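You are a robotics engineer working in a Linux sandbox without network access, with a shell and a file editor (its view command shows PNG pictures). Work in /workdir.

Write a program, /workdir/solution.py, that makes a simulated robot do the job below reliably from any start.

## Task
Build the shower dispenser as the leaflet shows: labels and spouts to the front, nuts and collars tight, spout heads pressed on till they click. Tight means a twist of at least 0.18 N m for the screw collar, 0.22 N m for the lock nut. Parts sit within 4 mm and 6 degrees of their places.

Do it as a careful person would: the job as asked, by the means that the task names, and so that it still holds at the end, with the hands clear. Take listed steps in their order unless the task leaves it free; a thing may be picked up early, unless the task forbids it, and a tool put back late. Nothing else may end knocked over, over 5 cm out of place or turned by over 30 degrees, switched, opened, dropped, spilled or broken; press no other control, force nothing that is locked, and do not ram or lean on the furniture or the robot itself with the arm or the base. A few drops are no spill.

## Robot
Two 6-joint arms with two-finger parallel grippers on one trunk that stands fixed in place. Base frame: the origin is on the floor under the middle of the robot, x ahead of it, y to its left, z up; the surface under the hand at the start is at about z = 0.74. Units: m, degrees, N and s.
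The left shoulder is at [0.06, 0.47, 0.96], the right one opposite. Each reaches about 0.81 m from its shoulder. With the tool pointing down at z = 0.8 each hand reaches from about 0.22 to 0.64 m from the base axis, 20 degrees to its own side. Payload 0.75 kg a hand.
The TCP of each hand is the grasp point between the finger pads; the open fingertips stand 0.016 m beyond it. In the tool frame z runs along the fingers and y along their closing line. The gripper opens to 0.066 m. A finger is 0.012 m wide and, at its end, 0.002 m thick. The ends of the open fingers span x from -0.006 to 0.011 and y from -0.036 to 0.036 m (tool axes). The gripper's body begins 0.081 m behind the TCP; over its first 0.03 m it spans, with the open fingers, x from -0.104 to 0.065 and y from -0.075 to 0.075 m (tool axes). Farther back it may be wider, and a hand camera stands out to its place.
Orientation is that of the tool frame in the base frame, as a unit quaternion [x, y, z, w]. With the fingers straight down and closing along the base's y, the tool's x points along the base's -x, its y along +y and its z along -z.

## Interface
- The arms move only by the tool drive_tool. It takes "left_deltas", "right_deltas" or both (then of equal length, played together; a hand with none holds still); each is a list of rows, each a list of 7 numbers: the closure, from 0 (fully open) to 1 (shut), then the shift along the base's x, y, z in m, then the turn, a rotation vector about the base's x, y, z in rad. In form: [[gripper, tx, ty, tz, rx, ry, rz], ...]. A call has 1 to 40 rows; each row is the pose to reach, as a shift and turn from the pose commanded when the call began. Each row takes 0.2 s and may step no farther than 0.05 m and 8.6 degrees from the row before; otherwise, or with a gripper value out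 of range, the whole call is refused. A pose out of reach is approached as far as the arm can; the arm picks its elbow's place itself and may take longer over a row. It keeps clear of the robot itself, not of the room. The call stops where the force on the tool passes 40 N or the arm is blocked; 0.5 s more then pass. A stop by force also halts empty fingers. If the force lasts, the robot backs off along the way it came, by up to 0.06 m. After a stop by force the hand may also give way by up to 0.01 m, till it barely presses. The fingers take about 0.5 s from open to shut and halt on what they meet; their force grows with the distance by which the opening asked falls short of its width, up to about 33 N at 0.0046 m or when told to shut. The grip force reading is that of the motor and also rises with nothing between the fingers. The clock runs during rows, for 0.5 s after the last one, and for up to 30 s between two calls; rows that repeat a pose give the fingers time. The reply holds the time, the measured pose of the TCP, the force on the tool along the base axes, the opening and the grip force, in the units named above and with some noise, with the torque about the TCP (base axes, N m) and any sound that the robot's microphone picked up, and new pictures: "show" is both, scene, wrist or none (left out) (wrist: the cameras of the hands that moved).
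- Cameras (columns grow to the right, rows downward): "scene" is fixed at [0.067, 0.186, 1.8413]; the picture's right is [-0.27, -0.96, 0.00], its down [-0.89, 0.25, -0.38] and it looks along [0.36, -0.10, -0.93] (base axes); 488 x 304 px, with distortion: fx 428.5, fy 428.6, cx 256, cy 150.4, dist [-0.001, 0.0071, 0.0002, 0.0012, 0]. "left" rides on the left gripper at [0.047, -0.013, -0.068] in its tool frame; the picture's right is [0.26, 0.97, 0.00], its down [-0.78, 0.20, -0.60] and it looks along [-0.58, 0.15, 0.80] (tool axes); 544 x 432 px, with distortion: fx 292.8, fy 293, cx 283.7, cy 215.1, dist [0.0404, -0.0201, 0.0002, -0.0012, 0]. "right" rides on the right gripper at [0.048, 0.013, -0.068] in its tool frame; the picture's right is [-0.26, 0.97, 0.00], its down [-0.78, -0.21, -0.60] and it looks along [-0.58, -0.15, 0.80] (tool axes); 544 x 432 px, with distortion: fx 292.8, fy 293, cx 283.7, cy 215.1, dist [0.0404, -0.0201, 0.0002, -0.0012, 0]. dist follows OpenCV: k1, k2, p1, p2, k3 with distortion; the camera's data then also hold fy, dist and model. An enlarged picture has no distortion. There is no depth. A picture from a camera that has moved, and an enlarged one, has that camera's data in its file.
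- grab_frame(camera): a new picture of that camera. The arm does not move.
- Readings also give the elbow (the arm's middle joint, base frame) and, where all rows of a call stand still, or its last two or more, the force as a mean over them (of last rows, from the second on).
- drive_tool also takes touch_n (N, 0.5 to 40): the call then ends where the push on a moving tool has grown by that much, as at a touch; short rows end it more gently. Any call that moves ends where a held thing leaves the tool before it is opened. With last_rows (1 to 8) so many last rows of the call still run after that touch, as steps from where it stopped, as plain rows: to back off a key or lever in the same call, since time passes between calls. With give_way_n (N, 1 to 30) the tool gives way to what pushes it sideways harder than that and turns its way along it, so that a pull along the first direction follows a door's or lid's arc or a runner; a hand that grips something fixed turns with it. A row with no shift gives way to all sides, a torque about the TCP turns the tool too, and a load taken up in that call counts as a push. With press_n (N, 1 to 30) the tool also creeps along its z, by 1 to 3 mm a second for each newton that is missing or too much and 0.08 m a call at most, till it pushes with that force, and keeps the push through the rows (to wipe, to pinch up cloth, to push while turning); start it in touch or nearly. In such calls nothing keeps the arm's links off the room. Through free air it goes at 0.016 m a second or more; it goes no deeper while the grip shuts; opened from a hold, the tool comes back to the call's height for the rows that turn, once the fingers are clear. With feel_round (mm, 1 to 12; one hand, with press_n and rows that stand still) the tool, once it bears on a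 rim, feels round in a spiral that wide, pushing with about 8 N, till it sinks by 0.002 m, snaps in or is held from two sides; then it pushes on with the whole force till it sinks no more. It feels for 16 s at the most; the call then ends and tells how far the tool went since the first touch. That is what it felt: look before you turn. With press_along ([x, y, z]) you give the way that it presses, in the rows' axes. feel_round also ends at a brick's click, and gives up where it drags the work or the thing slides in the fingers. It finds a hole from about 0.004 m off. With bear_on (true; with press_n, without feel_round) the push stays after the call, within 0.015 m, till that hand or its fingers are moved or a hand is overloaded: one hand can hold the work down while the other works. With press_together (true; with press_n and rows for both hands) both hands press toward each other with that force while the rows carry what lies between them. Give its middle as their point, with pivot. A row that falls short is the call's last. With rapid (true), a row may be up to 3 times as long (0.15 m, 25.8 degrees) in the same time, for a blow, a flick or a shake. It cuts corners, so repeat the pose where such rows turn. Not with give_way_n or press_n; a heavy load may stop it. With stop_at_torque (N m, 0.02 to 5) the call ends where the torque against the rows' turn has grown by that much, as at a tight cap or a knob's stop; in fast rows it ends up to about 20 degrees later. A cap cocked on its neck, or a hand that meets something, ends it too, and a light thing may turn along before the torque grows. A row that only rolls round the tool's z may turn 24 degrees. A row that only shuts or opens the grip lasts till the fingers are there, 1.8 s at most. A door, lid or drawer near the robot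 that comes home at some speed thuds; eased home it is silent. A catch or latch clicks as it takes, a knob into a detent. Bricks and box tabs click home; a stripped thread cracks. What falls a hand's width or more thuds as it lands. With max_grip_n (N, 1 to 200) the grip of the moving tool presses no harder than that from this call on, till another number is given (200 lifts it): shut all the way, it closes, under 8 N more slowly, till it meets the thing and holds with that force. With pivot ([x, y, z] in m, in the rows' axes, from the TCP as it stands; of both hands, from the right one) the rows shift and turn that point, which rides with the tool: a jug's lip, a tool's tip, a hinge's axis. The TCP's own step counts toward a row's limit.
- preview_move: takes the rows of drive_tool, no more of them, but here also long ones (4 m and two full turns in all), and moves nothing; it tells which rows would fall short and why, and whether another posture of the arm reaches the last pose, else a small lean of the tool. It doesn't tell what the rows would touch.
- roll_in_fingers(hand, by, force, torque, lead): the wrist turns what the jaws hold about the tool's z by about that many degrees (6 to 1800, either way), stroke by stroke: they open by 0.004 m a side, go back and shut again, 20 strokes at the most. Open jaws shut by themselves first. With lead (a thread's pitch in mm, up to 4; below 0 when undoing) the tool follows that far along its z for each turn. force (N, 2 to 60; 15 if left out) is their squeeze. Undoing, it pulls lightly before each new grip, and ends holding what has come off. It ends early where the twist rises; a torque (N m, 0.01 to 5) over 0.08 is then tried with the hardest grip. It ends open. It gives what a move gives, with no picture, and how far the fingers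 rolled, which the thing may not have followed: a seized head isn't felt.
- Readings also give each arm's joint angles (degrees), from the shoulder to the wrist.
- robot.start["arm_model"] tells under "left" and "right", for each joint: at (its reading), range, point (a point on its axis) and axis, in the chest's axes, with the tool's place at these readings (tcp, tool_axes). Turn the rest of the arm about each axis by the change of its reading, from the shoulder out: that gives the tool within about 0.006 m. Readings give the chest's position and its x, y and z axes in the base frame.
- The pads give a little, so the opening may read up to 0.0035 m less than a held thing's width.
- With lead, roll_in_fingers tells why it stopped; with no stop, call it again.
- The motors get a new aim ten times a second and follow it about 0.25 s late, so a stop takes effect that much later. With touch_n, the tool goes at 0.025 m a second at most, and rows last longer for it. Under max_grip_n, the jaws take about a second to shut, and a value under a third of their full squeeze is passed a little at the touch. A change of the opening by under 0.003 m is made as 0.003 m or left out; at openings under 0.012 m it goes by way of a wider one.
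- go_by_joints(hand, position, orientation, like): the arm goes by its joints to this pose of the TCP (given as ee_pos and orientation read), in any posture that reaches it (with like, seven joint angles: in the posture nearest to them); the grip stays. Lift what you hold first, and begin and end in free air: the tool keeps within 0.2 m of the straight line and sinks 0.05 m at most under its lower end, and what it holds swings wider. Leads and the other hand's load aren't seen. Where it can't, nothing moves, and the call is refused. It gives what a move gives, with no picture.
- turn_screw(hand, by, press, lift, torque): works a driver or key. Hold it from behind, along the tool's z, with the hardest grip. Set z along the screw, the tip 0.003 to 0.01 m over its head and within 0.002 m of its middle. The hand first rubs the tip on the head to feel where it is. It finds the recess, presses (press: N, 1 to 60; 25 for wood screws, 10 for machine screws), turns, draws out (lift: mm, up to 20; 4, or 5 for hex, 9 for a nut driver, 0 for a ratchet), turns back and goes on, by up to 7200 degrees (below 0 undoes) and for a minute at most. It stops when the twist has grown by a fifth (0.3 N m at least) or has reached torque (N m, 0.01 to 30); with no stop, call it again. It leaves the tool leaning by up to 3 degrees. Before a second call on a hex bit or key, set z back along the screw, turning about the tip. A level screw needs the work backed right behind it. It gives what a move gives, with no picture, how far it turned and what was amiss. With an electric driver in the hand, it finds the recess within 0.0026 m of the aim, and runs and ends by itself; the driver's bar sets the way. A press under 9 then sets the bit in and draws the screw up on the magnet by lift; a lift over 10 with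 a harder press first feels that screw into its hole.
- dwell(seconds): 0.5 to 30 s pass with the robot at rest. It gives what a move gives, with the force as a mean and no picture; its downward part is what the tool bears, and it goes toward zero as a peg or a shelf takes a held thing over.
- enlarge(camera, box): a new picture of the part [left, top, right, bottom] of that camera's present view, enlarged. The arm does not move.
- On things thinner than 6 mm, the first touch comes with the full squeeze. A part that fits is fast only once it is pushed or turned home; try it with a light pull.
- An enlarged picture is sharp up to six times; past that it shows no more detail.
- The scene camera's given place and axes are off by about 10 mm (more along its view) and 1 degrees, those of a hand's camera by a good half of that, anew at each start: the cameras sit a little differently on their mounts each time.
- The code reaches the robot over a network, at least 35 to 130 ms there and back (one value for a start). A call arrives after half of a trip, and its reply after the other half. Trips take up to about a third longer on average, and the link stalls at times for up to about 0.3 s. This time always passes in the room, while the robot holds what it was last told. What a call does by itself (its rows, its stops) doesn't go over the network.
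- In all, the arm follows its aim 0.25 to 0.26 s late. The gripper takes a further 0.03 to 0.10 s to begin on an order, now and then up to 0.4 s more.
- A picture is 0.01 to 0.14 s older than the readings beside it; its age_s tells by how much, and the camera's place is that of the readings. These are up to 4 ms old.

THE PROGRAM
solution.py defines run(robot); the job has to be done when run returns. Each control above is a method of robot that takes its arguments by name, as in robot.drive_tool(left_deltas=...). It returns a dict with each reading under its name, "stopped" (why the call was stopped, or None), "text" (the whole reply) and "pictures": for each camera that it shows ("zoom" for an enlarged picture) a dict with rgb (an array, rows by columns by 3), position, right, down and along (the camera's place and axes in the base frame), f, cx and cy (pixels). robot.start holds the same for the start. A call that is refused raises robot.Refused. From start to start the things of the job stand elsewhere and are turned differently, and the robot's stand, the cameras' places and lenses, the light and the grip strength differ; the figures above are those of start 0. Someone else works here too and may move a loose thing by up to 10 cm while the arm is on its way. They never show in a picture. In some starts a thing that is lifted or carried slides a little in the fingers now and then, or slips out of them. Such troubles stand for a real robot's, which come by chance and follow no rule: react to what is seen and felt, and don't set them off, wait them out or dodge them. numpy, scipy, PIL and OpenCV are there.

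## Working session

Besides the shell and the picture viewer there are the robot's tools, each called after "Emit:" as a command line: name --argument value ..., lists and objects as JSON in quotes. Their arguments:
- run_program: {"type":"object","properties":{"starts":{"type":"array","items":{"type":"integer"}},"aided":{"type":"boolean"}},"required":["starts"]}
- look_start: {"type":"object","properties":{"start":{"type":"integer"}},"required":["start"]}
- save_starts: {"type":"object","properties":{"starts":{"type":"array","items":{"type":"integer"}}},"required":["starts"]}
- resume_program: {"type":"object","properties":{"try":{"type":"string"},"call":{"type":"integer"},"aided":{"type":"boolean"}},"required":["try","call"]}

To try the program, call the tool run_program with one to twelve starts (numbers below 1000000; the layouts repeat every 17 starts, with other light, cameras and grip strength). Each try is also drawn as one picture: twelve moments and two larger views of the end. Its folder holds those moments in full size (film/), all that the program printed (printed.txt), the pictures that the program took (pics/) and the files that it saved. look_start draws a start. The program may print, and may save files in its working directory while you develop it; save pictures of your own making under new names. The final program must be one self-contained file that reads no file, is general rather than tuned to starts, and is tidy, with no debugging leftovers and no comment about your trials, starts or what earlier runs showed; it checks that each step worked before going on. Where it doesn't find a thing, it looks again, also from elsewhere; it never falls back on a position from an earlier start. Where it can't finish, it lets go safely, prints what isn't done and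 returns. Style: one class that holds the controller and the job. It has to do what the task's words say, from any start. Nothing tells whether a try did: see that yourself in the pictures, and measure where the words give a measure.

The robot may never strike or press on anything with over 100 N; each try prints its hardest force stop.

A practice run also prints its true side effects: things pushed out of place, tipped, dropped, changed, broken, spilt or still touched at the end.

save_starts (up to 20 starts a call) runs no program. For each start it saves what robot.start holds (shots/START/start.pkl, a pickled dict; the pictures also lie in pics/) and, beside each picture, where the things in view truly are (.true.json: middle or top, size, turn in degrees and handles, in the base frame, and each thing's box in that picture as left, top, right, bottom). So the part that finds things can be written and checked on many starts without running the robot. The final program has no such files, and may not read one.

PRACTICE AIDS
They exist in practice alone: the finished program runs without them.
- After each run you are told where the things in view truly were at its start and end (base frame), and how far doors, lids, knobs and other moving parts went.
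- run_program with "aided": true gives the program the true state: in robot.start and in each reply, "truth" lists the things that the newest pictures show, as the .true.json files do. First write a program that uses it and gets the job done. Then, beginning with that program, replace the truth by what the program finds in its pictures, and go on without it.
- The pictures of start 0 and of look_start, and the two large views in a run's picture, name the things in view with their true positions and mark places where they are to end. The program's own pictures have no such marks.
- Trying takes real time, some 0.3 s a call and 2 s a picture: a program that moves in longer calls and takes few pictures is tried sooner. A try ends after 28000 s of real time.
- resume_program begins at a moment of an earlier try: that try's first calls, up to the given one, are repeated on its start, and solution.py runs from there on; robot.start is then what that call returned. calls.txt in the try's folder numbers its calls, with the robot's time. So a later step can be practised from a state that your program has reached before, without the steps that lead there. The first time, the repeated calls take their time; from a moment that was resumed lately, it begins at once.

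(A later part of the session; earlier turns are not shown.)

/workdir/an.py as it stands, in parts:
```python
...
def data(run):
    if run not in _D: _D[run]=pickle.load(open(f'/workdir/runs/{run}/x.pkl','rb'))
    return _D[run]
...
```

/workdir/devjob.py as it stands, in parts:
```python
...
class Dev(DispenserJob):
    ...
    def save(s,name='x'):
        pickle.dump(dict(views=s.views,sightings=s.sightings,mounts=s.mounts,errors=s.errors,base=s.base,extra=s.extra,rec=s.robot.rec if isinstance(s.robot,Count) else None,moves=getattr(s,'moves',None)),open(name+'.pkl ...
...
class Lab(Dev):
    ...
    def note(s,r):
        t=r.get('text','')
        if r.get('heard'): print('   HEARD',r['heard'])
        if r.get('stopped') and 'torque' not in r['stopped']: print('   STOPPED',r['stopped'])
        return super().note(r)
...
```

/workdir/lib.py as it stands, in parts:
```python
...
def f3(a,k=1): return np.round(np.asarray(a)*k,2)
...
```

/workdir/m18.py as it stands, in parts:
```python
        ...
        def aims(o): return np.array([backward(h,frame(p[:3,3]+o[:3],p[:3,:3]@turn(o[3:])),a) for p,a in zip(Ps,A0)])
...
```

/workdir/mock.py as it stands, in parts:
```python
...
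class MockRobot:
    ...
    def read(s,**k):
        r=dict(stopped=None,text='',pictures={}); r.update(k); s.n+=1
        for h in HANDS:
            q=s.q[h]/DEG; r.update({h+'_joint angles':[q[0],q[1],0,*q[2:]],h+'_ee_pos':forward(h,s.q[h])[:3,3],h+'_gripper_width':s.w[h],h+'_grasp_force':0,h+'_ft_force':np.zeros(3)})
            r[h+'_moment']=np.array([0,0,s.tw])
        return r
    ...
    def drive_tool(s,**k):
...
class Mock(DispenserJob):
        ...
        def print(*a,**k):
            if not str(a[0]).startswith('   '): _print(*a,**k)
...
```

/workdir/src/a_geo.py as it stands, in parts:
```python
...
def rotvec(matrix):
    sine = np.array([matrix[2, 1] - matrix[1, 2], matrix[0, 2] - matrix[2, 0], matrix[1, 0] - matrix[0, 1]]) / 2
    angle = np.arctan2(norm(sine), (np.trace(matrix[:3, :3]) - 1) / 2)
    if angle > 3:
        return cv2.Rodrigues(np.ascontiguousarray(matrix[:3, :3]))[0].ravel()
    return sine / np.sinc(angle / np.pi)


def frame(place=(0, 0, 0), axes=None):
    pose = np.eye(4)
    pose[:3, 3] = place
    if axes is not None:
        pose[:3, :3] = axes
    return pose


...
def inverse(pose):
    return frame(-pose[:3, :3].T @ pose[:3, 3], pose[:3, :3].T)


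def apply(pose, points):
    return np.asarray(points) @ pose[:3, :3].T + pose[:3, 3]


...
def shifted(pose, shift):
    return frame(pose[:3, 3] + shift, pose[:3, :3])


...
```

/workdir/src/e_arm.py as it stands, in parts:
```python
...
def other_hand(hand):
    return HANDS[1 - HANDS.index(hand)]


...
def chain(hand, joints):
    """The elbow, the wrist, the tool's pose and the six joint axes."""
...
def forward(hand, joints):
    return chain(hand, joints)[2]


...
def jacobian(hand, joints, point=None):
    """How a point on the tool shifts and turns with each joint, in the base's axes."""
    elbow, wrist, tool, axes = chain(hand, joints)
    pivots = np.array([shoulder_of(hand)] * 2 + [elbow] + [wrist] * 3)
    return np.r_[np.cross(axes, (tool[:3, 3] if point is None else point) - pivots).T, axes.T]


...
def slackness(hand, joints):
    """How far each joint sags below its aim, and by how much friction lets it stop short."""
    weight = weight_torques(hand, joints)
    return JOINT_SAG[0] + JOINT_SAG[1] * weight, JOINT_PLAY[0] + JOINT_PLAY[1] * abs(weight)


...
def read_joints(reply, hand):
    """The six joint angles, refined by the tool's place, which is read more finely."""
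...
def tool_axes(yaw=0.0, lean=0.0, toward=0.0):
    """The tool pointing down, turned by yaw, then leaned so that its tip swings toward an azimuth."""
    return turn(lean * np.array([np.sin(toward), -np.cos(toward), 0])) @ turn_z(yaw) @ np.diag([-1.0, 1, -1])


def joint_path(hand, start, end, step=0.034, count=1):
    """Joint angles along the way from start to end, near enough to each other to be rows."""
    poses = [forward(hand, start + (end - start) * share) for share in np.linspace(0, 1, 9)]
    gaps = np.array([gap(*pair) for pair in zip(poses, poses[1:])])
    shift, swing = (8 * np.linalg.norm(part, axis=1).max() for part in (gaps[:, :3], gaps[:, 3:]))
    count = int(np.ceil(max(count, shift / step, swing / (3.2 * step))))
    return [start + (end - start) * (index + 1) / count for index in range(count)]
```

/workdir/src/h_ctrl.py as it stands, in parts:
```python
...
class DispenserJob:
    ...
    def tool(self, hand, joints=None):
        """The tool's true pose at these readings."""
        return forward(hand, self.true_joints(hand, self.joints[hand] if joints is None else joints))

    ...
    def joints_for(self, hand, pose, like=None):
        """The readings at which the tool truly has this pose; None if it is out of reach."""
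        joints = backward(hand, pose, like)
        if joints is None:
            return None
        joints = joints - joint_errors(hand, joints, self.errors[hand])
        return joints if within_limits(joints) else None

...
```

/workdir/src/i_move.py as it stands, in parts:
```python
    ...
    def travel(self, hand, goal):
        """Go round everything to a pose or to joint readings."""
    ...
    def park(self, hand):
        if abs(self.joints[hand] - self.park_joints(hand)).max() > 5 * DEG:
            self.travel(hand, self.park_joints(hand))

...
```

View /workdir/v/a.png

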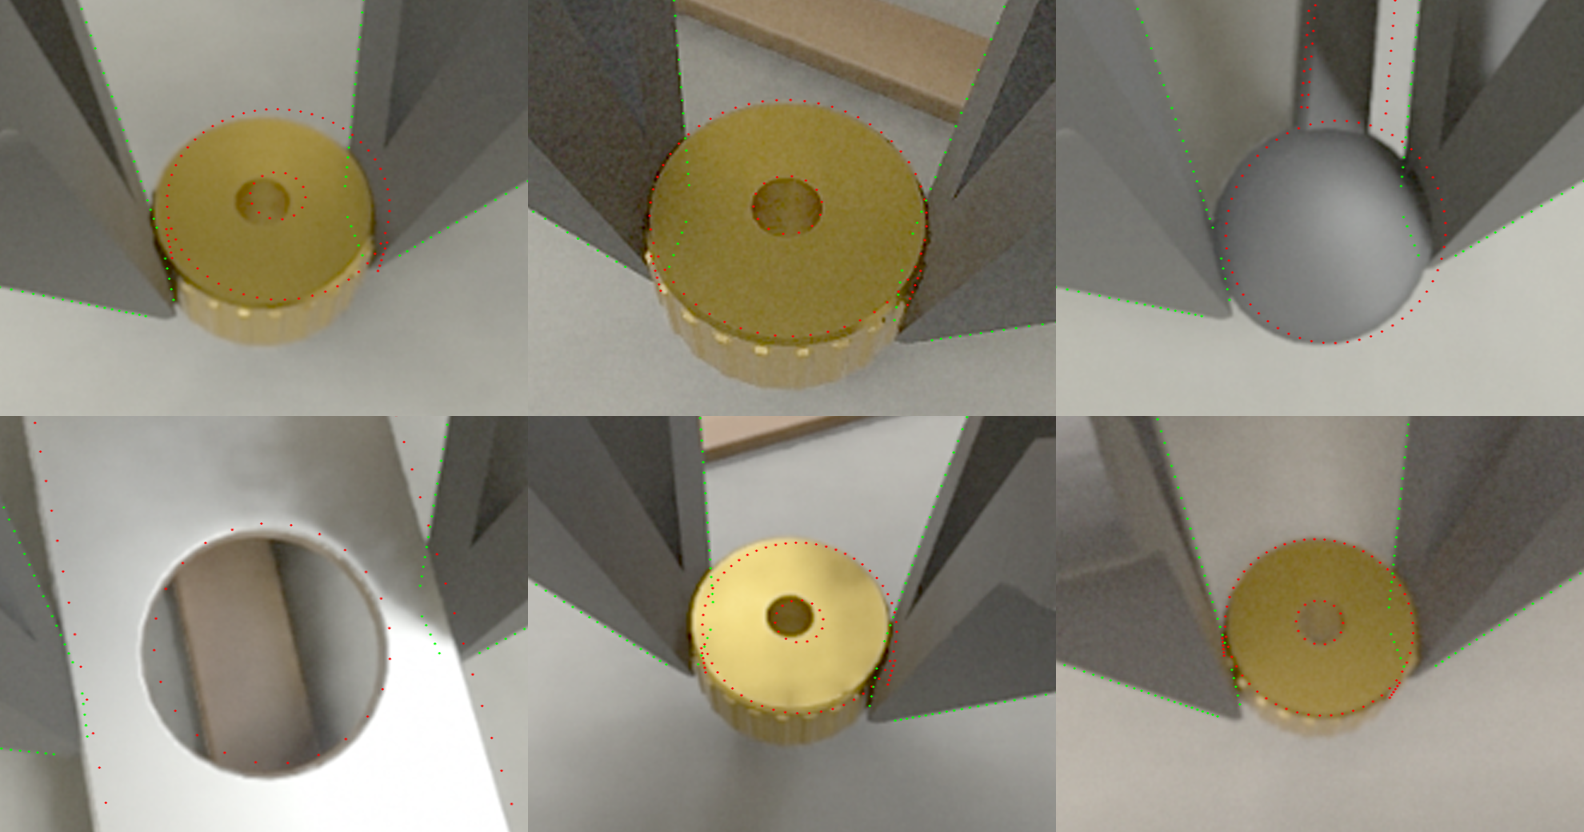

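```bash
cd /workdir && python3 - <<'EOF'
exec(open('/workdir/an.py').read().split("if __name__")[0])
D=data('032_start107')
for r in D['rec'][150:200]:
    if r[1]=='grab_frame': print(r); break
for r in D['rec'][150:200]:
    if r[1]=='drive_tool': print(r[3]); break
EOF
```

```text
(151, 'grab_frame', {'camera': 'left'}, {'stopped': None, 'text': 'taken', 'taken': ''})
{'stopped': None, 'text': "t: 295.5\nleft_ee_pos: [0.4086, -0.0148, 0.8102]\nleft_orientation: [-0.695, 0.708, -0.086, -0.083]\nleft_ft_force: [0.1, -2.3, 2.9]\nleft_moment: [0.14, 0.04, 0.08]\nleft_gripper_width: 0.0051\nleft_grasp_force: 32.7\nleft_joint angles: [51.4, 52.2, 0.0, 55.9, 9.7, 61.3, 136.4]\nleft_elbow: [0.2301, 0.256, 1.0972]\nright_ee_pos: [0.2943, -0.4678, 1.0817]\nright_orientation: [0.015, 1.0, 0.007, -0.006]\nright_ft_force: [0.9, 0.5, 0.0]\nright_moment: [0.02, -0.02, -0.05]\nright_gripper_width: 0.066\nright_grasp_force: 0.0\nright_joint angles: [-0.1, -23.0, 0.0, 108.8, 0.8, 94.9, 1.6]\nright_elbow: [-0.0019, -0.47, 1.259]\nleft joints allow a turn about the tool's z of: [310.0, -30.0]\nchest position: [-0.0, 0.0001, 0.9602]\nchest axes: [[1.0, 0.0, 0.0], [0.0, 1.0, 0.0], [0.0, 0.0, 1.0]]", 't': 295.5, 'left_ee_pos': [0.4086, -0.0148, 0.8102], 'left_orientation': [-0.695, 0.708, -0.086, -0.083], 'left_ft_force': [0.1, -2.3, 2.9], 'left_moment': [0.14, 0.04, 0.08], 'left_gripper_width': 0.0051, 'left_grasp_force': 32.7, 'left_joint angles': [51.4, 52.2, 0.0, 55.9, 9.7, 61.3, 136.4], 'left_elbow': [0.2301, 0.256, 1.0972], 'right_ee_pos': [0.2943, -0.4678, 1.0817], 'right_orientation': [0.015, 1.0, 0.007, -0.006], 'right_ft_force': [0.9, 0.5, 0.0], 'right_moment': [0.02, -0.02, -0.05], 'right_gripper_width': 0.066, 'right_grasp_force': 0.0, 'right_joint angles': [-0.1, -23.0, 0.0, 108.8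, 0.8, 94.9, 1.6], 'right_elbow': [-0.0019, -0.47, 1.259], "left joints allow a turn about the tool's z of": [310.0, -30.0], 'chest position': [-0.0, 0.0001, 0.9602], 'chest axes': [[1.0, 0.0, 0.0], [0.0, 1.0, 0.0], [0.0, 0.0, 1.0]]}
```

```bash
cd /workdir && cat > solution.py <<'EOF'
exec(open('/workdir/devjob.py').read())
import traceback,glob
def raw(j,h,aims):
    A=[j.aims[h]]
    for a in aims: A+=joint_path(h,A[-1],a,.042)
    P=[forward(h,a) for a in A]
    j.note(j.robot.drive_tool(**{h+'_deltas':[[j.closures[h],*(p-P[0])[:3,3].tolist(),*rotvec(p@inverse(P[0])).tolist()] for p in P[1:]]})); j.aims[h]=A[-1]
def run(robot):
    j=Lab(robot,glob.glob('/workdir/runs/032_start106/c00_*.ck')[0])
    try:
        j.unknown=[]
        for h,p,yaw,lean,to in (('left',(.42,.1,.93),90,0,0),('left',(.44,-.03,.93),20,35,-50),('right',(.43,0,.93),60,25,50),('right',(.4,-.15,.9),-30,0,0)):
            j.park(other_hand(h)); P=frame(p,tool_axes(yaw*DEG,lean*DEG,to*DEG)); j.travel(h,P); pt=np.array([0,0,.02])
            for back,nrow in ((.3,2),(.6,4)):
                print(h,p,'back',back,nrow); bias=np.zeros(6)
                for k in range(7):
                    G=shifted(P,np.r_[j.random.uniform(-1.5,1.5,2)*MM*(k>2),0]); q=j.joints_for(h,G); way=j.joints_for(h,shifted(G,-.008*UP))-q
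                    sg=np.where(way>0,1,-1); sag,play=slackness(h,q); aim=q-sag+sg*play+bias; run_=np.maximum(abs(way)*.7,back*DEG)
                    raw(j,h,[aim-sg*(run_+2*play)]*2+[aim-sg*run_*s for s in np.linspace(1,0,nrow+1)]+[aim])
                    e=j.joints[h]-q; s='  '+str(f3(apply(j.tool(h),pt)-apply(G,pt),1e3))+str(f3(e/DEG))
                    if k>0: bias-=e*(1 if k==1 else .6)
                    if k>2:
                        raw(j,h,[aim+way*x for x in (1/3,2/3,1,1)]); s+=' down '+str(f3(apply(j.tool(h),pt)-apply(G,pt),1e3))+str(f3((j.joints[h]-q-way)/DEG))
                    print(s)
                print('  way',f3(way/DEG))
    except Exception: print(traceback.format_exc())
    finally: j.save()
EOF
```

```text
(no output)
```

Emit:
resume_program --try "032_start106" --call 117

```text
start 106: the program ran to its end; ended at 396 s after 93 calls; force stops 0; side effects: none; picture: runs/034_start106/film.png
truly, at the start (base frame, m): shampoo flask middle [0.513, 0.26, 0.805], turned -91.0 degrees; shampoo sign middle [0.371, 0.35, 0.761], turned -92.0 degrees; pump insert middle [0.535, -0.146, 0.824], turned -90.0 degrees; conditioner flask middle [0.623, 0.495, 0.805], turned 82.0 degrees; conditioner sign middle [0.377, 0.49, 0.761], turned -92.0 degrees; pump insert middle [0.535, -0.206, 0.824], turned -90.0 degrees; body wash flask middle [0.477, 0.505, 0.805], turned 119.0 degrees; body wash sign middle [0.374, 0.42, 0.761], turned -92.0 degrees; pump insert middle [0.535, -0.266, 0.824], turned -90.0 degrees; locking yoke middle [0.236, 0.156, 0.754], turned -98.0 degrees; drip pan middle [0.313, 0.44, 0.749], turned -90.0 degrees; drip grid middle [0.245, 0.427, 0.754], turned -82.0 degrees; screw collar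 middle [0.455, -0.094, 0.749], turned -88.0 degrees; spout head middle [0.394, -0.039, 0.751], turned -92.0 degrees; screw collar middle [0.456, -0.187, 0.749], turned 6.0 degrees; spout head middle [0.222, -0.113, 0.751], turned -84.0 degrees
truly, at the end (base frame, m): shampoo flask middle [0.513, 0.26, 0.805], turned -91.0 degrees; shampoo sign middle [0.371, 0.35, 0.761], turned -92.0 degrees; pump insert middle [0.535, -0.146, 0.824], turned -90.0 degrees; conditioner flask middle [0.623, 0.495, 0.805], turned 82.0 degrees; conditioner sign middle [0.377, 0.49, 0.761], turned -92.0 degrees; pump insert middle [0.535, -0.206, 0.824], turned -90.0 degrees; body wash flask middle [0.477, 0.505, 0.805], turned 119.0 degrees; body wash sign middle [0.374, 0.42, 0.761], turned -92.0 degrees; pump insert middle [0.535, -0.266, 0.824], turned -90.0 degrees; locking yoke middle [0.236, 0.156, 0.754], turned -98.0 degrees; drip pan middle [0.313, 0.44, 0.749], turned -90.0 degrees; drip grid middle [0.245, 0.427, 0.754], turned -82.0 degrees; screw collar middle [0.455, -0.094, 0.749], turned -88.0 degrees; spout head middle [0.394, -0.039, 0.751], turned -92.0 degrees; screw collar middle [0.456, -0.187, 0.749], turned 6.0 degrees; screw collar middle [0.381, -0.138, 0.749], turned -83.0 degrees
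```

```bash
cd /workdir && sed -e 's/  */ /g' runs/034_start106/log.txt
```

```text
left (0.42, 0.1, 0.93) back 0.3 2
 [ 1.16 -0.63 0.9 ][-0.01 0.2 -0.52 -0.08 0.24 -0.02]
 [ 1.61 -0.54 -1.74][-0.04 0.55 -0.62 -0.1 0.22 -0.02]
 [ 0.1 1.23 -0.46][-0.11 -0.36 0.71 0.02 -0.56 -0.12]
 [-0.6 0.07 -0.1 ][ 0.04 -0.25 0.45 0. -0.37 0.07] down [ 0.2 0.17 -6.2 ][-0.15 -0.19 -0.02 0.3 0.07 0.07]
 [ 0.32 -0.34 1.34][-0.13 0.25 -0.7 0.31 0.65 0.07] down [ 0.05 -0.04 -6.15][-0.13 -0.02 -0.32 0.31 0.38 0.07]
 [ 0.13 -1.54 2.52][ 0.23 0.06 -0.59 -0.29 0.38 0.15] down [-0.02 0.01 -6.67][-0.05 -0.24 0.15 0.11 -0.12 0.15]
 [-0.74 1.67 -2.61][-0.2 -0.39 1.18 0.32 -0.89 -0.13] down [ 0.21 1. -8.26][-0.19 -0.23 0.44 0.23 -0.33 -0.13]
 way [ 0. 0.29 1.04 0. -1.33 0. ]
left (0.42, 0.1, 0.93) back 0.6 4
 [ 1.27 -0.57 -0.24][-0.05 0.17 -0.25 -0. -0.08 0.08]
 [ 0.55 -0.31 1.37][ 0.06 -0.08 -0.13 -0.19 0.02 0.18]
 [ 0.76 0.16 -0.99][-0.12 0.06 0.09 0.11 -0.23 -0.12]
 [-0.7 1.55 -2.65][-0.15 0.31 -0.02 0.21 0.37 -0.15] down [ 0.29 0.73 -8.32][-0.16 0.14 -0.18 0.2 0.27 -0.25]
 [ 0.11 -1.14 1.76][ 0.07 -0.12 -0.13 0.02 -0.05 0.25] down [ 0.18 -1.1 -6.8 ][ 0.07 -0.06 -0.13 0.02 -0.06 0.25]
 [ 0.71 -0.22 -0.46][-0. 0.09 -0.07 -0.08 -0.11 -0.22] down [ 0.38 0.17 -7.69][-0.04 0.09 -0.22 0. 0.21 -0.22]
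 [-0.34 -0.07 -1.44][-0.01 0.19 -0.06 0.11 0.07 0.18] down [-0.3 -0.18 -7.91][-0.01 -0.08 0.12 0.12 -0.1 0.08]
 way [ 0. 0.3 1.03 0. -1.33 0. ]
left (0.44, -0.03, 0.93) back 0.3 2
 [ 0.39 -0.22 0.07][-0.12 0.26 -0.62 0.5 0.67 -0.58]
 [0.55 0.14 0.43][-0.25 0.01 -0.11 0.9 0.06 -0.58]
 [-0.65 -0.13 -1.83][ 0.19 0.19 -0.09 -0.6 0.18 0.12]
 [-0.14 -0.12 1.49][ 0.12 -0.12 -0.06 -0.44 0.12 0.22] down [ 0.51 0.26 -6.92][ 0.03 -0.05 -0.1 -0.36 0.14 0.12]
 [-0.07 0.28 -1.06][-0.03 0.13 -0.12 0.11 0.21 0.11] down [ 0.73 0.11 -7.54][-0.1 0.08 -0.26 0.19 0.24 0.01]
 [ 0.99 -1.44 0.38][-0.02 0.34 -0.67 0.15 0.3 -0.02] down [ 1. 0.04 -7.08][-0.12 0.04 -0.23 0.23 0.13 -0.11]
 [-0.27 1.14 0.87][ 0.04 -0.42 0.67 -0.41 -0.51 0.29] down [-0.51 1.19 -9.28][ 0.04 -0.26 0.77 -0.33 -0.65 0.19]
 way [ 0. 0.46 0.76 -0.08 -1.22 0.1 ]
left (0.44, -0.03, 0.93) back 0.6 4
 [ 0.51 0. -0.87][-0.15 0.18 -0.22 0.5 0.16 -0.48]
 [ 0.98 1.29 -2.15][-0.3 0.17 0. 0.71 0.08 -0.68]
 [-0.53 -0.69 2.1 ][ 0.09 -0.22 0.09 -0.1 -0.14 0.12]
 [0.73 0.08 1.32][-0.01 0.05 -0.39 -0.17 0.42 -0.15] down [ 1.1 -0.72 -6.61][-0.01 0.18 -0.6 -0.1 0.42 -0.25]
 [-0.26 -0.84 -0.43][ 0.07 0.19 -0.3 -0.01 0.21 0.1 ] down [ 0.09 -0.74 -8.11][ 0.02 0.15 -0.26 0.07 0.12 0. ]
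 [-0.09 0.67 -1.49][-0.05 0.06 0.1 0.1 0.02 -0.05] down [ 1.04 0.17 -6.64][-0.06 -0.05 -0.13 -0.12 0.05 -0.05]
 [-0.18 -1.06 1.57][-0.01 -0.11 0.01 0.34 -0.22 -0.15] down [ 0.6 -0.55 -7.32][-0.11 -0.02 0.01 0.41 -0.27 -0.25]
 way [ 0. 0.47 0.76 -0.08 -1.22 0.1 ]
right (0.43, 0, 0.93) back 0.3 2
 [-0.17 -0.25 -0.79][-0.03 0.04 0.04 0.11 0.02 -0.19]
 [ 0.58 -1.06 -0.23][-0.13 -0.12 0.26 0.09 -0.18 -0.19]
 [-2.08 0.52 -1.16][ 0.24 0.18 -0.24 -0.19 0.52 0.11]
 [-0.39 0.11 -1.97][-0. 0.1 0.2 0.13 -0.24 -0.04] down [ 1.1 1.16 -7.21][-0. 0.09 -0.22 -0.05 -0.19 -0.07]
 [0.25 0.62 2.21][ 0.06 -0.15 -0.08 -0.14 -0.04 0.18] down [ 1.2 1.02 -6.27][ 0. 0.07 -0.37 -0.11 0.03 0.15]
 [0.55 0.47 0.37][-0.03 0.17 -0.38 0.07 0.25 -0.02] down [ 1.23 -0.42 -7.51][-0.05 0.06 -0.19 -0.22 0.11 -0.05]
 [ 0.41 -1.23 -0.38][-0.02 -0.12 0.27 -0.28 -0.12 0.16] down [ 0.42 -1.09 -9.34][-0.02 0.05 0.12 -0.26 -0. 0.13]
 way [ 0. 0.39 0.88 -0.02 -1.27 0.03]
right (0.43, 0, 0.93) back 0.6 4
 [-0.43 -0.04 0.17][ 0.05 -0.14 0.24 -0.09 -0.19 -0.19]
 [ 0.21 -1.34 -0.93][-0.09 -0.12 0.36 -0. -0.18 -0.09]
 [0.11 1.24 0.97][ 0.12 0.03 -0.17 -0.2 -0.09 -0.09]
 [-0.87 -0.78 -0.83][-0.01 0.1 -0.15 0.11 0.5 -0.12] down [ 0.49 0.17 -6.96][-0.07 0.14 -0.49 0.14 0.49 -0.15]
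 [0.68 1.05 0.44][-0.01 0.06 -0.1 0.06 -0.24 0.3 ] down [ 0.67 0.56 -7.08][-0.04 -0.09 0.08 0.07 -0.32 0.27]
 [ 0.79 -2.35 -3.72][-0.21 0.29 0.02 0.06 0.28 -0.31] down [ 2.03 -1.22 -7.83][-0.21 0.24 -0.54 -0.02 0.56 -0.24]
 [-1.1 1.22 1.37][ 0.1 -0.05 -0.15 0.17 0.13 -0.12] down [-0.23 2.02 -4.71][ 0.08 0.06 -0.71 0.19 0.51 -0.15]
 way [ 0. 0.39 0.88 -0.02 -1.27 0.03]
right (0.4, -0.15, 0.9) back 0.3 2
 [ 0.21 -0.24 -1.47][-0.13 0.17 0.01 0.2 -0.08 -0.21]
 [ 0.81 0.2 -0.29][-0.05 0.15 -0.19 -0.01 0.04 -0.01]
 [-1.26 -0.76 -0.62][ 0.01 -0.06 0.23 0.07 0.06 -0.11]
 [-0.04 1.2 1.15][ 0.06 0.04 -0.29 0.1 0.21 -0.03] down [ 0.73 0.97 -7.18][-0.01 0.05 -0.25 0.07 0.05 -0.03]
 [ 0.24 -0.36 1.4 ][-0. -0.25 0.13 -0.11 -0.09 0.04] down [ 0.09 -0.62 -7.76][-0.01 -0.18 0.25 -0.12 -0.21 0.04]
 [ 0.37 -0.11 -0.25][-0.08 0.13 -0.16 0.08 0.14 0.08] down [-0.06 -0.82 -8.67][-0.1 0.01 0.12 0.07 -0.03 0.08]
 [ 0.9 -1.17 -1.28][-0.26 0.06 0.15 0.17 -0.21 -0.26] down [ 0.83 -1.75 -9.96][-0.31 0.19 0.09 0.19 -0.05 -0.26]
 way [ 0. 0.55 0.71 -0. -1.26 0. ]
right (0.4, -0.15, 0.9) back 0.6 4
 [ 0.14 -0.18 -0.16][-0.1 0.08 -0.1 0.17 0.12 -0.11]
 [-0.02 0.11 0.52][-0.11 0. -0.11 0.27 0.14 -0.11]
 [ 0.65 1.08 -0.26][ 0.14 0.15 -0.2 -0.22 -0.08 0.39]
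 [-0.53 -1.19 -0.23][-0.09 -0.16 0.31 0.06 -0.09 -0.09] down [-0.96 -1.7 -8.38][-0.11 -0.19 0.4 0.09 -0.04 -0.19]
 [ 0.48 -0.01 -0.54][ 0.1 0.1 -0.05 -0.32 -0.05 -0.05] down [ 0.37 -1.07 -7.55][-0.03 -0.07 0.03 -0.23 0.11 -0.05]
 [-0.62 -1.54 -0.56][-0.13 -0.16 0.37 0.09 -0.09 -0.1 ] down [-0.03 -1.52 -7.44][-0.17 -0.27 0.34 0.08 -0.12 -0.1 ]
 [0.28 0.82 0.54][-0.03 0.26 -0.55 0.17 0.5 -0.43] down [ 1.05 0.81 -6.48][-0.1 0.15 -0.57 0.18 0.44 -0.43]
 way [ 0. 0.55 0.71 -0. -1.26 0. ]
```

```bash
cd /workdir && cat > solution.py <<'EOF'
exec(open('/workdir/devjob.py').read())
import traceback,glob
def raw(j,h,aims):
    A=[j.aims[h]]
    for a in aims: A+=joint_path(h,A[-1],a,.042)
    P=[forward(h,a) for a in A]
    j.note(j.robot.drive_tool(**{h+'_deltas':[[j.closures[h],*(p-P[0])[:3,3].tolist(),*rotvec(p@inverse(P[0])).tolist()] for p in P[1:]]})); j.aims[h]=A[-1]
def run(robot):
    j=Lab(robot,glob.glob('/workdir/runs/032_start106/c00_*.ck')[0])
    try:
        j.unknown=[]
        for h,p,yaw,lean,to in (('left',(.42,.1,.96),90,0,0),('right',(.43,0,.96),60,25,50)):
            j.park(other_hand(h)); P=frame(p,tool_axes(yaw*DEG,lean*DEG,to*DEG)); j.travel(h,P); pt=np.array([0,0,.02])
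            q=j.joints_for(h,P); way=j.joints_for(h,shifted(P,-.008*UP))-q; sg=np.where(way>0,1,-1); sag,play=slackness(h,q); aim=q-sag+sg*play
            for name,prof in (('1x1',[1,1,0,0]),('2x1',[2,2,0,0]),('3x3',[3,3,2,1,0,0]),('2x10',[2,2]+list(np.linspace(2,0,11))),('2x1 wait',[2,2,0,0,0,0,0,0]),('dither',list(np.array([1,-1]*6)*np.linspace(1.2,.1,12))+[0]),('dither2',list(np.repeat(np.array([1,-1]*4)*np.linspace(.9,.2,8),2))+[0])):
                E=[];C=[]
                for k in range(6):
                    raw(j,h,[aim-sg*(s*DEG+('dith' in name)*play) for s in prof]); E.append((j.joints[h]-q)/DEG); C.append(apply(j.tool(h),pt)-apply(P,pt))
                print(h,name,'mean',f3(np.mean(E,0)),'sd',f3(np.std(E,0,ddof=1)),'mm',f3(np.mean(C,0),1e3),f3(np.std(C,0,ddof=1),1e3),'j3',f3(np.array(E)[:,2]))
    except Exception: print(traceback.format_exc())
    finally: j.save()
EOF
```

```text
(no output)
```

Emit:
resume_program --try "032_start106" --call 117

```text
start 106: the program ran to its end; ended at 441 s after 87 calls; force stops 0; side effects: none; picture: runs/035_start106/film.png
truly, at the start (base frame, m): shampoo flask middle [0.513, 0.26, 0.805], turned -91.0 degrees; shampoo sign middle [0.371, 0.35, 0.761], turned -92.0 degrees; pump insert middle [0.535, -0.146, 0.824], turned -90.0 degrees; conditioner flask middle [0.623, 0.495, 0.805], turned 82.0 degrees; conditioner sign middle [0.377, 0.49, 0.761], turned -92.0 degrees; pump insert middle [0.535, -0.206, 0.824], turned -90.0 degrees; body wash flask middle [0.477, 0.505, 0.805], turned 119.0 degrees; body wash sign middle [0.374, 0.42, 0.761], turned -92.0 degrees; pump insert middle [0.535, -0.266, 0.824], turned -90.0 degrees; locking yoke middle [0.236, 0.156, 0.754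], turned -98.0 degrees; drip pan middle [0.313, 0.44, 0.749], turned -90.0 degrees; drip grid middle [0.245, 0.427, 0.754], turned -82.0 degrees; screw collar middle [0.455, -0.094, 0.749], turned -88.0 degrees; spout head middle [0.394, -0.039, 0.751], turned -92.0 degrees; screw collar middle [0.456, -0.187, 0.749], turned 6.0 degrees; spout head middle [0.222, -0.113, 0.751], turned -84.0 degrees
truly, at the end (base frame, m): shampoo flask middle [0.513, 0.26, 0.805], turned -91.0 degrees; shampoo sign middle [0.371, 0.35, 0.761], turned -92.0 degrees; pump insert middle [0.535, -0.146, 0.824], turned -90.0 degrees; conditioner flask middle [0.623, 0.495, 0.805], turned 82.0 degrees; conditioner sign middle [0.377, 0.49, 0.761], turned -92.0 degrees; pump insert middle [0.535, -0.206, 0.824], turned -90.0 degrees; body wash flask middle [0.477, 0.505, 0.805], turned 119.0 degrees; body wash sign middle [0.374, 0.42, 0.761], turned -92.0 degrees; pump insert middle [0.535, -0.266, 0.824], turned -90.0 degrees; locking yoke middle [0.236, 0.156, 0.754], turned -98.0 degrees; drip pan middle [0.313, 0.44, 0.749], turned -90.0 degrees; drip grid middle [0.245, 0.427, 0.754], turned -82.0 degrees; screw collar middle [0.455, -0.094, 0.749], turned -88.0 degrees; spout head middle [0.394, -0.039, 0.751], turned -92.0 degrees; screw collar middle [0.456, -0.187, 0.749], turned 6.0 degrees; screw collar middle [0.381, -0.138, 0.749], turned -83.0 degrees
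```

```bash
cd /workdir && sed -e 's/  */ /g' runs/035_start106/log.txt
```

```text
left 1x1 mean [-0.12 0.31 0.05 -0. -0.16 0.06] sd [0.07 0.09 0.36 0.12 0.35 0.1 ] mm [ 1. 0.54 -3.01] [0.37 0.66 2.05] j3 [-0.03 -0.52 0.16 0.52 -0.13 0.28]
left 2x1 mean [-0.23 0.16 -0.12 0.03 -0. 0.23] sd [0.14 0.26 0.48 0.08 0.4 0.14] mm [ 1.7 1.03 -0.83] [0.9 1.1 1.17] j3 [ 0.16 -0.95 -0.2 0.28 -0.33 0.3 ]
left 3x3 mean [-0.16 -0.2 0.38 0. -0.44 0.2 ] sd [0.05 0.19 0.33 0.09 0.28 0.1 ] mm [ 1.17 0.91 -0.24] [0.75 0.41 0.73] j3 [ 0.59 0.27 -0.01 0.88 0.09 0.47]
left 2x10 mean [ 0.01 0. 0.21 -0.14 -0.25 0.2 ] sd [0.03 0.09 0.18 0.06 0.18 0.04] mm [ 0.4 0.23 -1.1 ] [0.36 0.29 0.46] j3 [ 0.09 0.46 0.17 0.26 0.3 -0.05]
left 2x1 wait mean [-0.19 0.09 0.02 0.01 -0.09 0.36] sd [0.06 0.18 0.26 0.1 0.25 0.08] mm [ 1.38 1.02 -0.9 ] [0.31 0.48 1.05] j3 [-0.45 0.06 0.29 0.19 0.07 -0.05]
left dither mean [-0.14 -0.06 0.21 0.02 -0.29 -0.12] sd [0.04 0.09 0.12 0.08 0.2 0.11] mm [ 1.09 0.69 -0.59] [0.67 0.88 0.87] j3 [0.07 0.17 0.15 0.41 0.16 0.28]
left dither2 mean [-0.15 -0.11 0.41 0.08 -0.33 0.01] sd [0.1 0.12 0.15 0.08 0.24 0.12] mm [ 0.49 1.03 -1.15] [0.72 0.85 1.5 ] j3 [0.37 0.57 0.19 0.58 0.42 0.36]
right 1x1 mean [-0.16 0.18 0.22 -0.02 -0.15 -0.16] sd [0.14 0.01 0.31 0.12 0.32 0.1 ] mm [ 1.13 -1.46 -3.18] [1.19 0.68 1.63] j3 [ 0.05 -0.02 -0.02 0.21 0.3 0.78]
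right 2x1 mean [-0.25 0.04 0.2 0.09 -0.27 -0.18] sd [0.13 0.15 0.3 0.09 0.17 0.11] mm [ 1.88 -1.35 -1.29] [1.46 0.56 1.01] j3 [ 0.52 0.4 0.18 -0.13 0.39 -0.18]
right 3x3 mean [-0.17 -0.15 0.39 0.03 -0.22 -0.26] sd [0.15 0.12 0.46 0.19 0.45 0.12] mm [ 0.9 -1.7 -0.73] [0.94 0.77 1.44] j3 [ 0.49 0.32 1.2 0.4 -0.11 0.01]
right 2x10 mean [-0.19 -0.07 0.37 0.15 -0.26 -0.34] sd [0.04 0.18 0.32 0.11 0.28 0.1 ] mm [ 0.83 -1.4 -1.33] [0.5 0.37 0.77] j3 [ 0.11 0.52 0.85 0.53 0.19 -0.01]
right 2x1 wait mean [-0.31 0.07 0.01 0.04 -0.03 -0.29] sd [0.06 0.13 0.2 0.11 0.13 0.12] mm [ 2.52 -1.94 -0.75] [0.74 0.29 1.17] j3 [ 0.09 0.32 0.01 -0.29 0.04 -0.11]
right dither mean [-0.16 -0.08 0.28 0.07 -0.12 -0.04] sd [0.06 0.08 0.24 0.14 0.34 0.1 ] mm [ 0.72 -1.46 -0.88] [0.39 0.64 1.42] j3 [0.38 0.03 0.19 0.48 0. 0.59]
right dither2 mean [-0.14 -0.14 0.32 -0.11 -0.31 0.04] sd [0.09 0.24 0.12 0.13 0.12 0.08] mm [ 1.34 -1.31 -0.25] [0.85 0.97 2.24] j3 [0.27 0.4 0.46 0.19 0.2 0.41]
```

```bash
cd /workdir && cat > t46.py <<'EOF'
exec(open('/workdir/an.py').read().split("if __name__")[0])
D=data('035_start106'); R=[r for r in D['rec'] if r[1]=='drive_tool']
for h,sl in (('left',slice(1,43)),('right',slice(45,87))):
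    Q=[];T=[];P=[];O=[]
    for r in R[sl]:
        q=read_joints(r[3],h); Q.append(q); felt=np.r_[r[3][h+'_ft_force'],r[3][h+'_moment']]; T.append(felt@jacobian(h,q,chain(h,q)[1])); F=forward(h,q); P.append(F[:3,3]); O.append(F)
    Q=np.array(Q);T=np.array(T);P=np.array(P); O=np.array([rotvec(F@inverse(O[0])) for F in O])
    print(h,len(Q),'pos sd',f3(P.std(0),1e3),'rot sd',f3(O.std(0)/DEG),'q sd',f3(Q.std(0)/DEG),'tau/K sd',f3((T/STIFFNESS).std(0)/DEG),'mean tau',f3(T.mean(0)))
    print(' corr q,tau',[round(np.corrcoef(Q[:,i],T[:,i])[0,1],2) for i in range(6)]); print(f3(np.corrcoef(Q.T)))
    for i in range(len(Q)):
        if h=='left': print(R[sl][i][3]['t'],len(R[sl][i][2][h+'_deltas']),f3(P[i]-P.mean(0),1e3),f3((O[i]-O.mean(0))/DEG),f3(T[i]))
EOF
python3 t46.py
```

```text
left 42 pos sd [0.71 0.71 1.38] rot sd [0.16 0.16 0.18] q sd [0.1  0.21 0.32 0.1  0.29 0.17] tau/K sd [0.07 0.25 0.18 0.06 0.1  0.06] mean tau [ 0.22 -0.78 -0.41 -0.04  0.05  0.08]
 corr q,tau [np.float64(0.11), np.float64(-0.04), np.float64(0.08), np.float64(0.13), np.float64(0.0), np.float64(0.65)]
[[ 1.    0.16  0.   -0.5  -0.04  0.16]
 [ 0.16  1.   -0.71 -0.08  0.54  0.22]
 [ 0.   -0.71  1.    0.12 -0.87 -0.29]
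 [-0.5  -0.08  0.12  1.   -0.1  -0.23]
 [-0.04  0.54 -0.87 -0.1   1.    0.23]
 [ 0.16  0.22 -0.29 -0.23  0.23  1.  ]]
225.8 4 [-0.31 -0.24  0.05] [ 0.22 -0.04 -0.2 ] [ 0.06 -0.99 -0.56 -0.06  0.09  0.13]
227.2 4 [ 0.56 -1.12  0.59] [-0.04  0.11 -0.08] [ 0.31 -1.57 -0.92 -0.06  0.13  0.11]
228.6 4 [ 0.28  0.36 -2.66] [ 0.13  0.29 -0.16] [ 0.45 -0.93 -1.   -0.1   0.15  0.14]
229.9 4 [-0.4  -0.12 -4.64] [ 0.22  0.25 -0.07] [ 0.19 -0.31 -0.77 -0.08  0.01  0.1 ]
231.3 4 [-0.2   0.28 -1.25] [ 0.36  0.25 -0.01] [ 0.15 -0.51 -0.4  -0.07  0.13  0.12]
232.7 4 [ 0.24 -0.93 -3.44] [ 0.03  0.06 -0.08] [ 0.29 -1.1  -0.98 -0.07  0.15  0.14]
234.0 4 [-0.93 -0.53 -1.21] [ 0.07  0.25 -0.02] [ 0.02 -0.55 -1.04 -0.08  0.11  0.07]
235.4 4 [ 0.57 -1.35  0.62] [0.27 0.15 0.19] [-0.07 -1.33  0.28 -0.07 -0.1   0.11]
236.8 4 [1.31 0.95 2.31] [-0.07 -0.05  0.21] [ 0.29 -1.8  -1.09 -0.06  0.11  0.09]
238.2 4 [1.14 1.88 0.16] [0.02 0.06 0.29] [ 0.23 -1.76 -1.01 -0.06  0.1   0.11]
239.5 4 [0.81 0.24 0.03] [0.15 0.17 0.21] [ 0.28 -1.08 -0.76 -0.07  0.15  0.11]
240.9 4 [ 1.34  0.24 -0.11] [-0.29 -0.13  0.14] [ 0.25 -1.25 -0.82 -0.06  0.13  0.1 ]
242.8 7 [-0.36  0.47  1.72] [-0.21 -0.21  0.17] [ 0.67 -1.58 -1.02 -0.07  0.11  0.11]
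244.8 7 [1.46 0.63 0.25] [-0.11 -0.27  0.08] [ 0.38 -1.52 -0.92 -0.06  0.1   0.11]
246.8 7 [ 0.09 -0.21  1.76] [-0.16 -0.03 -0.03] [ 0.29 -1.33 -0.69 -0.07  0.08  0.12]
248.7 7 [-0.42  0.62  0.66] [-0.23 -0.24  0.2 ] [-0.06 -1.76 -1.08 -0.02  0.13  0.11]
250.7 7 [-0.51 -0.33  0.9 ] [-0.09  0.07  0.02] [ 0.72 -1.7  -0.84 -0.08  0.01  0.11]
252.7 7 [ 0.19 -0.03 -0.03] [-0.11 -0.23  0.14] [ 0.25 -1.06 -0.66 -0.1   0.12  0.13]
255.8 13 [-0.24 -0.98 -0.1 ] [ 0.08 -0.21 -0.14] [ 0.34 -1.11 -0.79 -0.02  0.1   0.04]
259.0 13 [-0.67 -0.42 -0.48] [ 0.05 -0.19 -0.1 ] [ 0.72 -1.62 -0.34 -0.05 -0.12  0.15]
262.2 13 [-0.95 -0.36  0.76] [ 0.17 -0.12 -0.06] [ 0.38 -1.68 -1.24 -0.07  0.11  0.12]
265.3 13 [-1.08 -0.42 -0.47] [ 0.14  0.03 -0.11] [ 0.22 -1.19 -0.22 -0.08 -0.03  0.12]
268.5 13 [-0.88 -0.84  0.06] [ 0.01 -0.14 -0.13] [ 0.18 -1.67 -0.5  -0.11 -0.06  0.09]
271.6 13 [-0.27 -0.42  0.15] [ 0.14  0.   -0.07] [ 0.38 -1.   -0.11 -0.06  0.16  0.04]
273.8 8 [ 0.36 -0.42  0.54] [0.14 0.16 0.31] [ 0.52 -1.52 -0.3  -0.06 -0.15  0.09]
276.0 8 [ 0.42  0.37 -1.52] [0.24 0.1  0.25] [ 0.   -1.32 -0.38 -0.08  0.1   0.13]
278.1 8 [0.25 0.12 1.24] [-0.24 -0.08  0.34] [ 0.73 -1.49 -0.95 -0.09  0.14  0.12]
280.3 8 [ 0.83  0.57 -0.42] [-0.09  0.08  0.31] [ 0.15 -0.81 -0.89 -0.05  0.13  0.11]
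282.4 8 [-0.13 -0.11  0.27] [0.03 0.05 0.22] [ 0.25 -0.49 -0.43 -0.09  0.12  0.14]
284.6 8 [0.49 0.88 1.23] [0.13 0.01 0.2 ] [ 0.38 -1.09 -0.74 -0.02  0.14  0.15]
287.8 13 [ 0.79 -1.12  0.27] [-0.26 -0.25 -0.16] [-0.3   0.84 -0.75  0.08  0.08  0.02]
290.9 13 [ 0.11 -0.41  0.41] [-0.18 -0.04 -0.13] [0.28 0.25 0.71 0.04 0.01 0.01]
294.1 13 [ 0.42 -0.52  0.31] [-0.11 -0.22 -0.29] [-0.08  0.83 -0.49  0.07  0.13  0.01]
297.3 13 [-1.04  0.02 -0.71] [-0.    0.16 -0.28] [ 0.37  0.97  0.2  -0.05  0.08  0.03]
300.4 13 [-0.29  1.21  1.84] [ 0.1   0.   -0.43] [ 0.06  0.01  0.45 -0.09  0.13 -0.04]
303.6 13 [0.22 0.47 1.06] [-0.12 -0.1  -0.19] [-0.39 -0.2   0.77  0.1  -0.13 -0.08]
307.6 17 [0.28 0.41 0.57] [-0.14 -0.12 -0.18] [ 0.23  0.7   0.47  0.09 -0.11 -0.07]
311.5 17 [-1.33 -1.2  -0.88] [-0.16 -0.04 -0.09] [ 0.46  0.51  0.34  0.05 -0.12  0.03]
315.5 17 [-0.09  0.14  0.67] [-0.18  0.11 -0.16] [-0.19 -0.25  0.2  -0.07 -0.06 -0.02]
319.4 17 [-0.93  0.33 -2.68] [ 0.17  0.21 -0.08] [ 0.14  1.49  0.74 -0.06 -0.12  0.07]
323.4 17 [0.06 0.63 0.91] [-0.13 -0.1  -0.08] [-0.18 -0.37  0.56  0.06 -0.12 -0.03]
327.4 17 [-1.16  1.26  1.3 ] [ 0.07  0.24 -0.01] [ 0.07 -0.44  0.94  0.08 -0.12 -0.05]
right 42 pos sd [1.03 0.61 1.58] rot sd [0.16 0.13 0.12] q sd [0.11 0.17 0.3  0.14 0.27 0.16] tau/K sd [0.1  0.27 0.15 0.03 0.09 0.05] mean tau [-0.02 -0.84 -0.62 -0.    0.08 -0.06]
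 corr q,tau [np.float64(-0.08), np.float64(-0.07), np.float64(0.19), np.float64(-0.04), np.float64(0.0), np.float64(0.61)]
[[ 1.   -0.25  0.44 -0.41 -0.28  0.52]
 [-0.25  1.   -0.56 -0.09  0.34 -0.12]
 [ 0.44 -0.56  1.   -0.12 -0.86  0.16]
 [-0.41 -0.09 -0.12  1.    0.1  -0.58]
 [-0.28  0.34 -0.86  0.1   1.   -0.11]
 [ 0.52 -0.12  0.16 -0.58 -0.11  1.  ]]
```

```bash
cd /workdir && python3 - <<'EOF'
s=open('solution.py').read()
a=s.index("for name,prof in ("); b=s.index("                E=[];C=[]")
s=s[:a]+"for name,prof in (('1x5',[1,1]+list(np.linspace(1,0,6))),('1x10',[1,1]+list(np.linspace(1,0,11))),('1x20',[1,1]+list(np.linspace(1,0,21))),('geo',[2,2,1.2,.7,.4,.25,.15,.08,.04,.02,0]),('slow both',list(np.linspace(0,1,11))+list(np.linspace(1,0,11))),('slower both',list(np.linspace(0,1,20))+list(np.linspace(1,0,20)))):\n"+s[b:]
s=s.replace("range(6):","range(7):")
open('solution.py','w').write(s)
EOF
```

```text
(no output)
```

Emit:
resume_program --try "032_start106" --call 117

```text
start 106: the program ran to its end; ended at 609 s after 87 calls; force stops 0; side effects: none; picture: runs/036_start106/film.png
truly, at the start (base frame, m): shampoo flask middle [0.513, 0.26, 0.805], turned -91.0 degrees; shampoo sign middle [0.371, 0.35, 0.761], turned -92.0 degrees; pump insert middle [0.535, -0.146, 0.824], turned -90.0 degrees; conditioner flask middle [0.623, 0.495, 0.805], turned 82.0 degrees; conditioner sign middle [0.377, 0.49, 0.761], turned -92.0 degrees; pump insert middle [0.535, -0.206, 0.824], turned -90.0 degrees; body wash flask middle [0.477, 0.505, 0.805], turned 119.0 degrees; body wash sign middle [0.374, 0.42, 0.761], turned -92.0 degrees; pump insert middle [0.535, -0.266, 0.824], turned -90.0 degrees; locking yoke middle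 [0.236, 0.156, 0.754], turned -98.0 degrees; drip pan middle [0.313, 0.44, 0.749], turned -90.0 degrees; drip grid middle [0.245, 0.427, 0.754], turned -82.0 degrees; screw collar middle [0.455, -0.094, 0.749], turned -88.0 degrees; spout head middle [0.394, -0.039, 0.751], turned -92.0 degrees; screw collar middle [0.456, -0.187, 0.749], turned 6.0 degrees; spout head middle [0.222, -0.113, 0.751], turned -84.0 degrees
truly, at the end (base frame, m): shampoo flask middle [0.513, 0.26, 0.805], turned -91.0 degrees; shampoo sign middle [0.371, 0.35, 0.761], turned -92.0 degrees; pump insert middle [0.535, -0.146, 0.824], turned -90.0 degrees; conditioner flask middle [0.623, 0.495, 0.805], turned 82.0 degrees; conditioner sign middle [0.377, 0.49, 0.761], turned -92.0 degrees; pump insert middle [0.535, -0.206, 0.824], turned -90.0 degrees; body wash flask middle [0.477, 0.505, 0.805], turned 119.0 degrees; body wash sign middle [0.374, 0.42, 0.761], turned -92.0 degrees; pump insert middle [0.535, -0.266, 0.824], turned -90.0 degrees; locking yoke middle [0.236, 0.156, 0.754], turned -98.0 degrees; drip pan middle [0.313, 0.44, 0.749], turned -90.0 degrees; drip grid middle [0.245, 0.427, 0.754], turned -82.0 degrees; screw collar middle [0.455, -0.094, 0.749], turned -88.0 degrees; spout head middle [0.394, -0.039, 0.751], turned -92.0 degrees; screw collar middle [0.456, -0.187, 0.749], turned 6.0 degrees; screw collar middle [0.381, -0.138, 0.749], turned -83.0 degrees
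```

```bash
cd /workdir && sed -e 's/  */ /g' runs/036_start106/log.txt
```

```text
left 1x5 mean [-0.09 0.28 0.04 -0.06 -0.07 0.07] sd [0.09 0.05 0.17 0.14 0.19 0.09] mm [ 0.74 0.7 -2.77] [0.25 0.28 1.09] j3 [-0.12 -0.14 0.06 0.36 0.02 0. 0.1 ]
left 1x10 mean [-0.1 0.25 0.11 0.05 -0.08 0.12] sd [0.06 0.01 0.2 0.09 0.25 0.08] mm [ 0.33 0.66 -2.8 ] [0.59 0.62 1.02] j3 [-0.14 0.17 0.28 -0.14 0.39 0.18 0.04]
left 1x20 mean [-0.13 0.26 0.24 0.07 -0.03 0.05] sd [0.07 0.04 0.14 0.14 0.16 0.15] mm [-0.07 1.32 -3.6 ] [0.57 0.45 0.74] j3 [ 0.26 0.17 0.17 -0.01 0.37 0.38 0.34]
left geo mean [-0.07 0.03 0.31 0.02 -0.21 0.07] sd [0.05 0.16 0.29 0.09 0.33 0.07] mm [ 0.09 0.75 -1.93] [0.82 0.61 1.26] j3 [ 0.6 0.58 0.28 0.46 0.09 0.39 -0.23]
left slow both mean [-0.12 0.24 0.15 0.08 -0.04 0.04] sd [0.06 0.02 0.14 0.05 0.14 0.1 ] mm [ 0.15 0.95 -2.95] [0.48 0.38 0.84] j3 [ 0.08 -0. 0.25 0.25 0.08 0.03 0.39]
left slower both mean [-0.05 0.2 0.27 -0. -0.23 0.11] sd [0.04 0.04 0.17 0.12 0.19 0.1 ] mm [ 0.09 0.56 -3.27] [0.34 0.22 1.07] j3 [0.41 0.07 0.22 0.3 0.53 0.08 0.28]
right 1x5 mean [-0.12 0.21 0.34 0.05 -0.18 -0.31] sd [0.09 0.02 0.28 0.2 0.15 0.14] mm [ 0.37 -1.36 -4.18] [0.56 0.91 1.69] j3 [0.09 0.54 0.1 0.8 0.11 0.19 0.53]
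right 1x10 mean [-0.1 0.11 0.47 -0.05 -0.22 -0.16] sd [0.08 0.03 0.21 0.21 0.24 0.13] mm [ 0.2 -1.68 -4.01] [0.44 0.53 1.22] j3 [0.4 0.53 0.4 0.33 0.88 0.5 0.23]
right 1x20 mean [-0.09 0.1 0.38 -0.02 -0.24 -0.16] sd [0.08 0.05 0.17 0.1 0.25 0.12] mm [ 0.35 -1.21 -3.22] [0.66 0.28 0.99] j3 [0.49 0.19 0.21 0.18 0.48 0.58 0.5 ]
right geo mean [-0.12 -0.05 0.44 0.14 -0.32 -0.32] sd [0.06 0.08 0.16 0.18 0.17 0.19] mm [ 0.24 -1.07 -1.95] [0.53 0.73 1.2 ] j3 [0.55 0.6 0.28 0.61 0.39 0.19 0.47]
right slow both mean [-0.07 -0.02 0.34 -0.03 -0.18 -0.22] sd [0.08 0.11 0.23 0.14 0.23 0.08] mm [ 0.23 -1.15 -1.83] [0.61 0.41 1.03] j3 [ 0.51 0.51 0.2 0.21 0.6 -0.04 0.37]
right slower both mean [-0.1 0.11 0.38 -0. -0.07 -0.15] sd [0.05 0.04 0.26 0.15 0.16 0.14] mm [ 0.01 -1.72 -3.57] [0.91 0.58 1.6 ] j3 [0.11 0.59 0.09 0.61 0.59 0.12 0.54]
```

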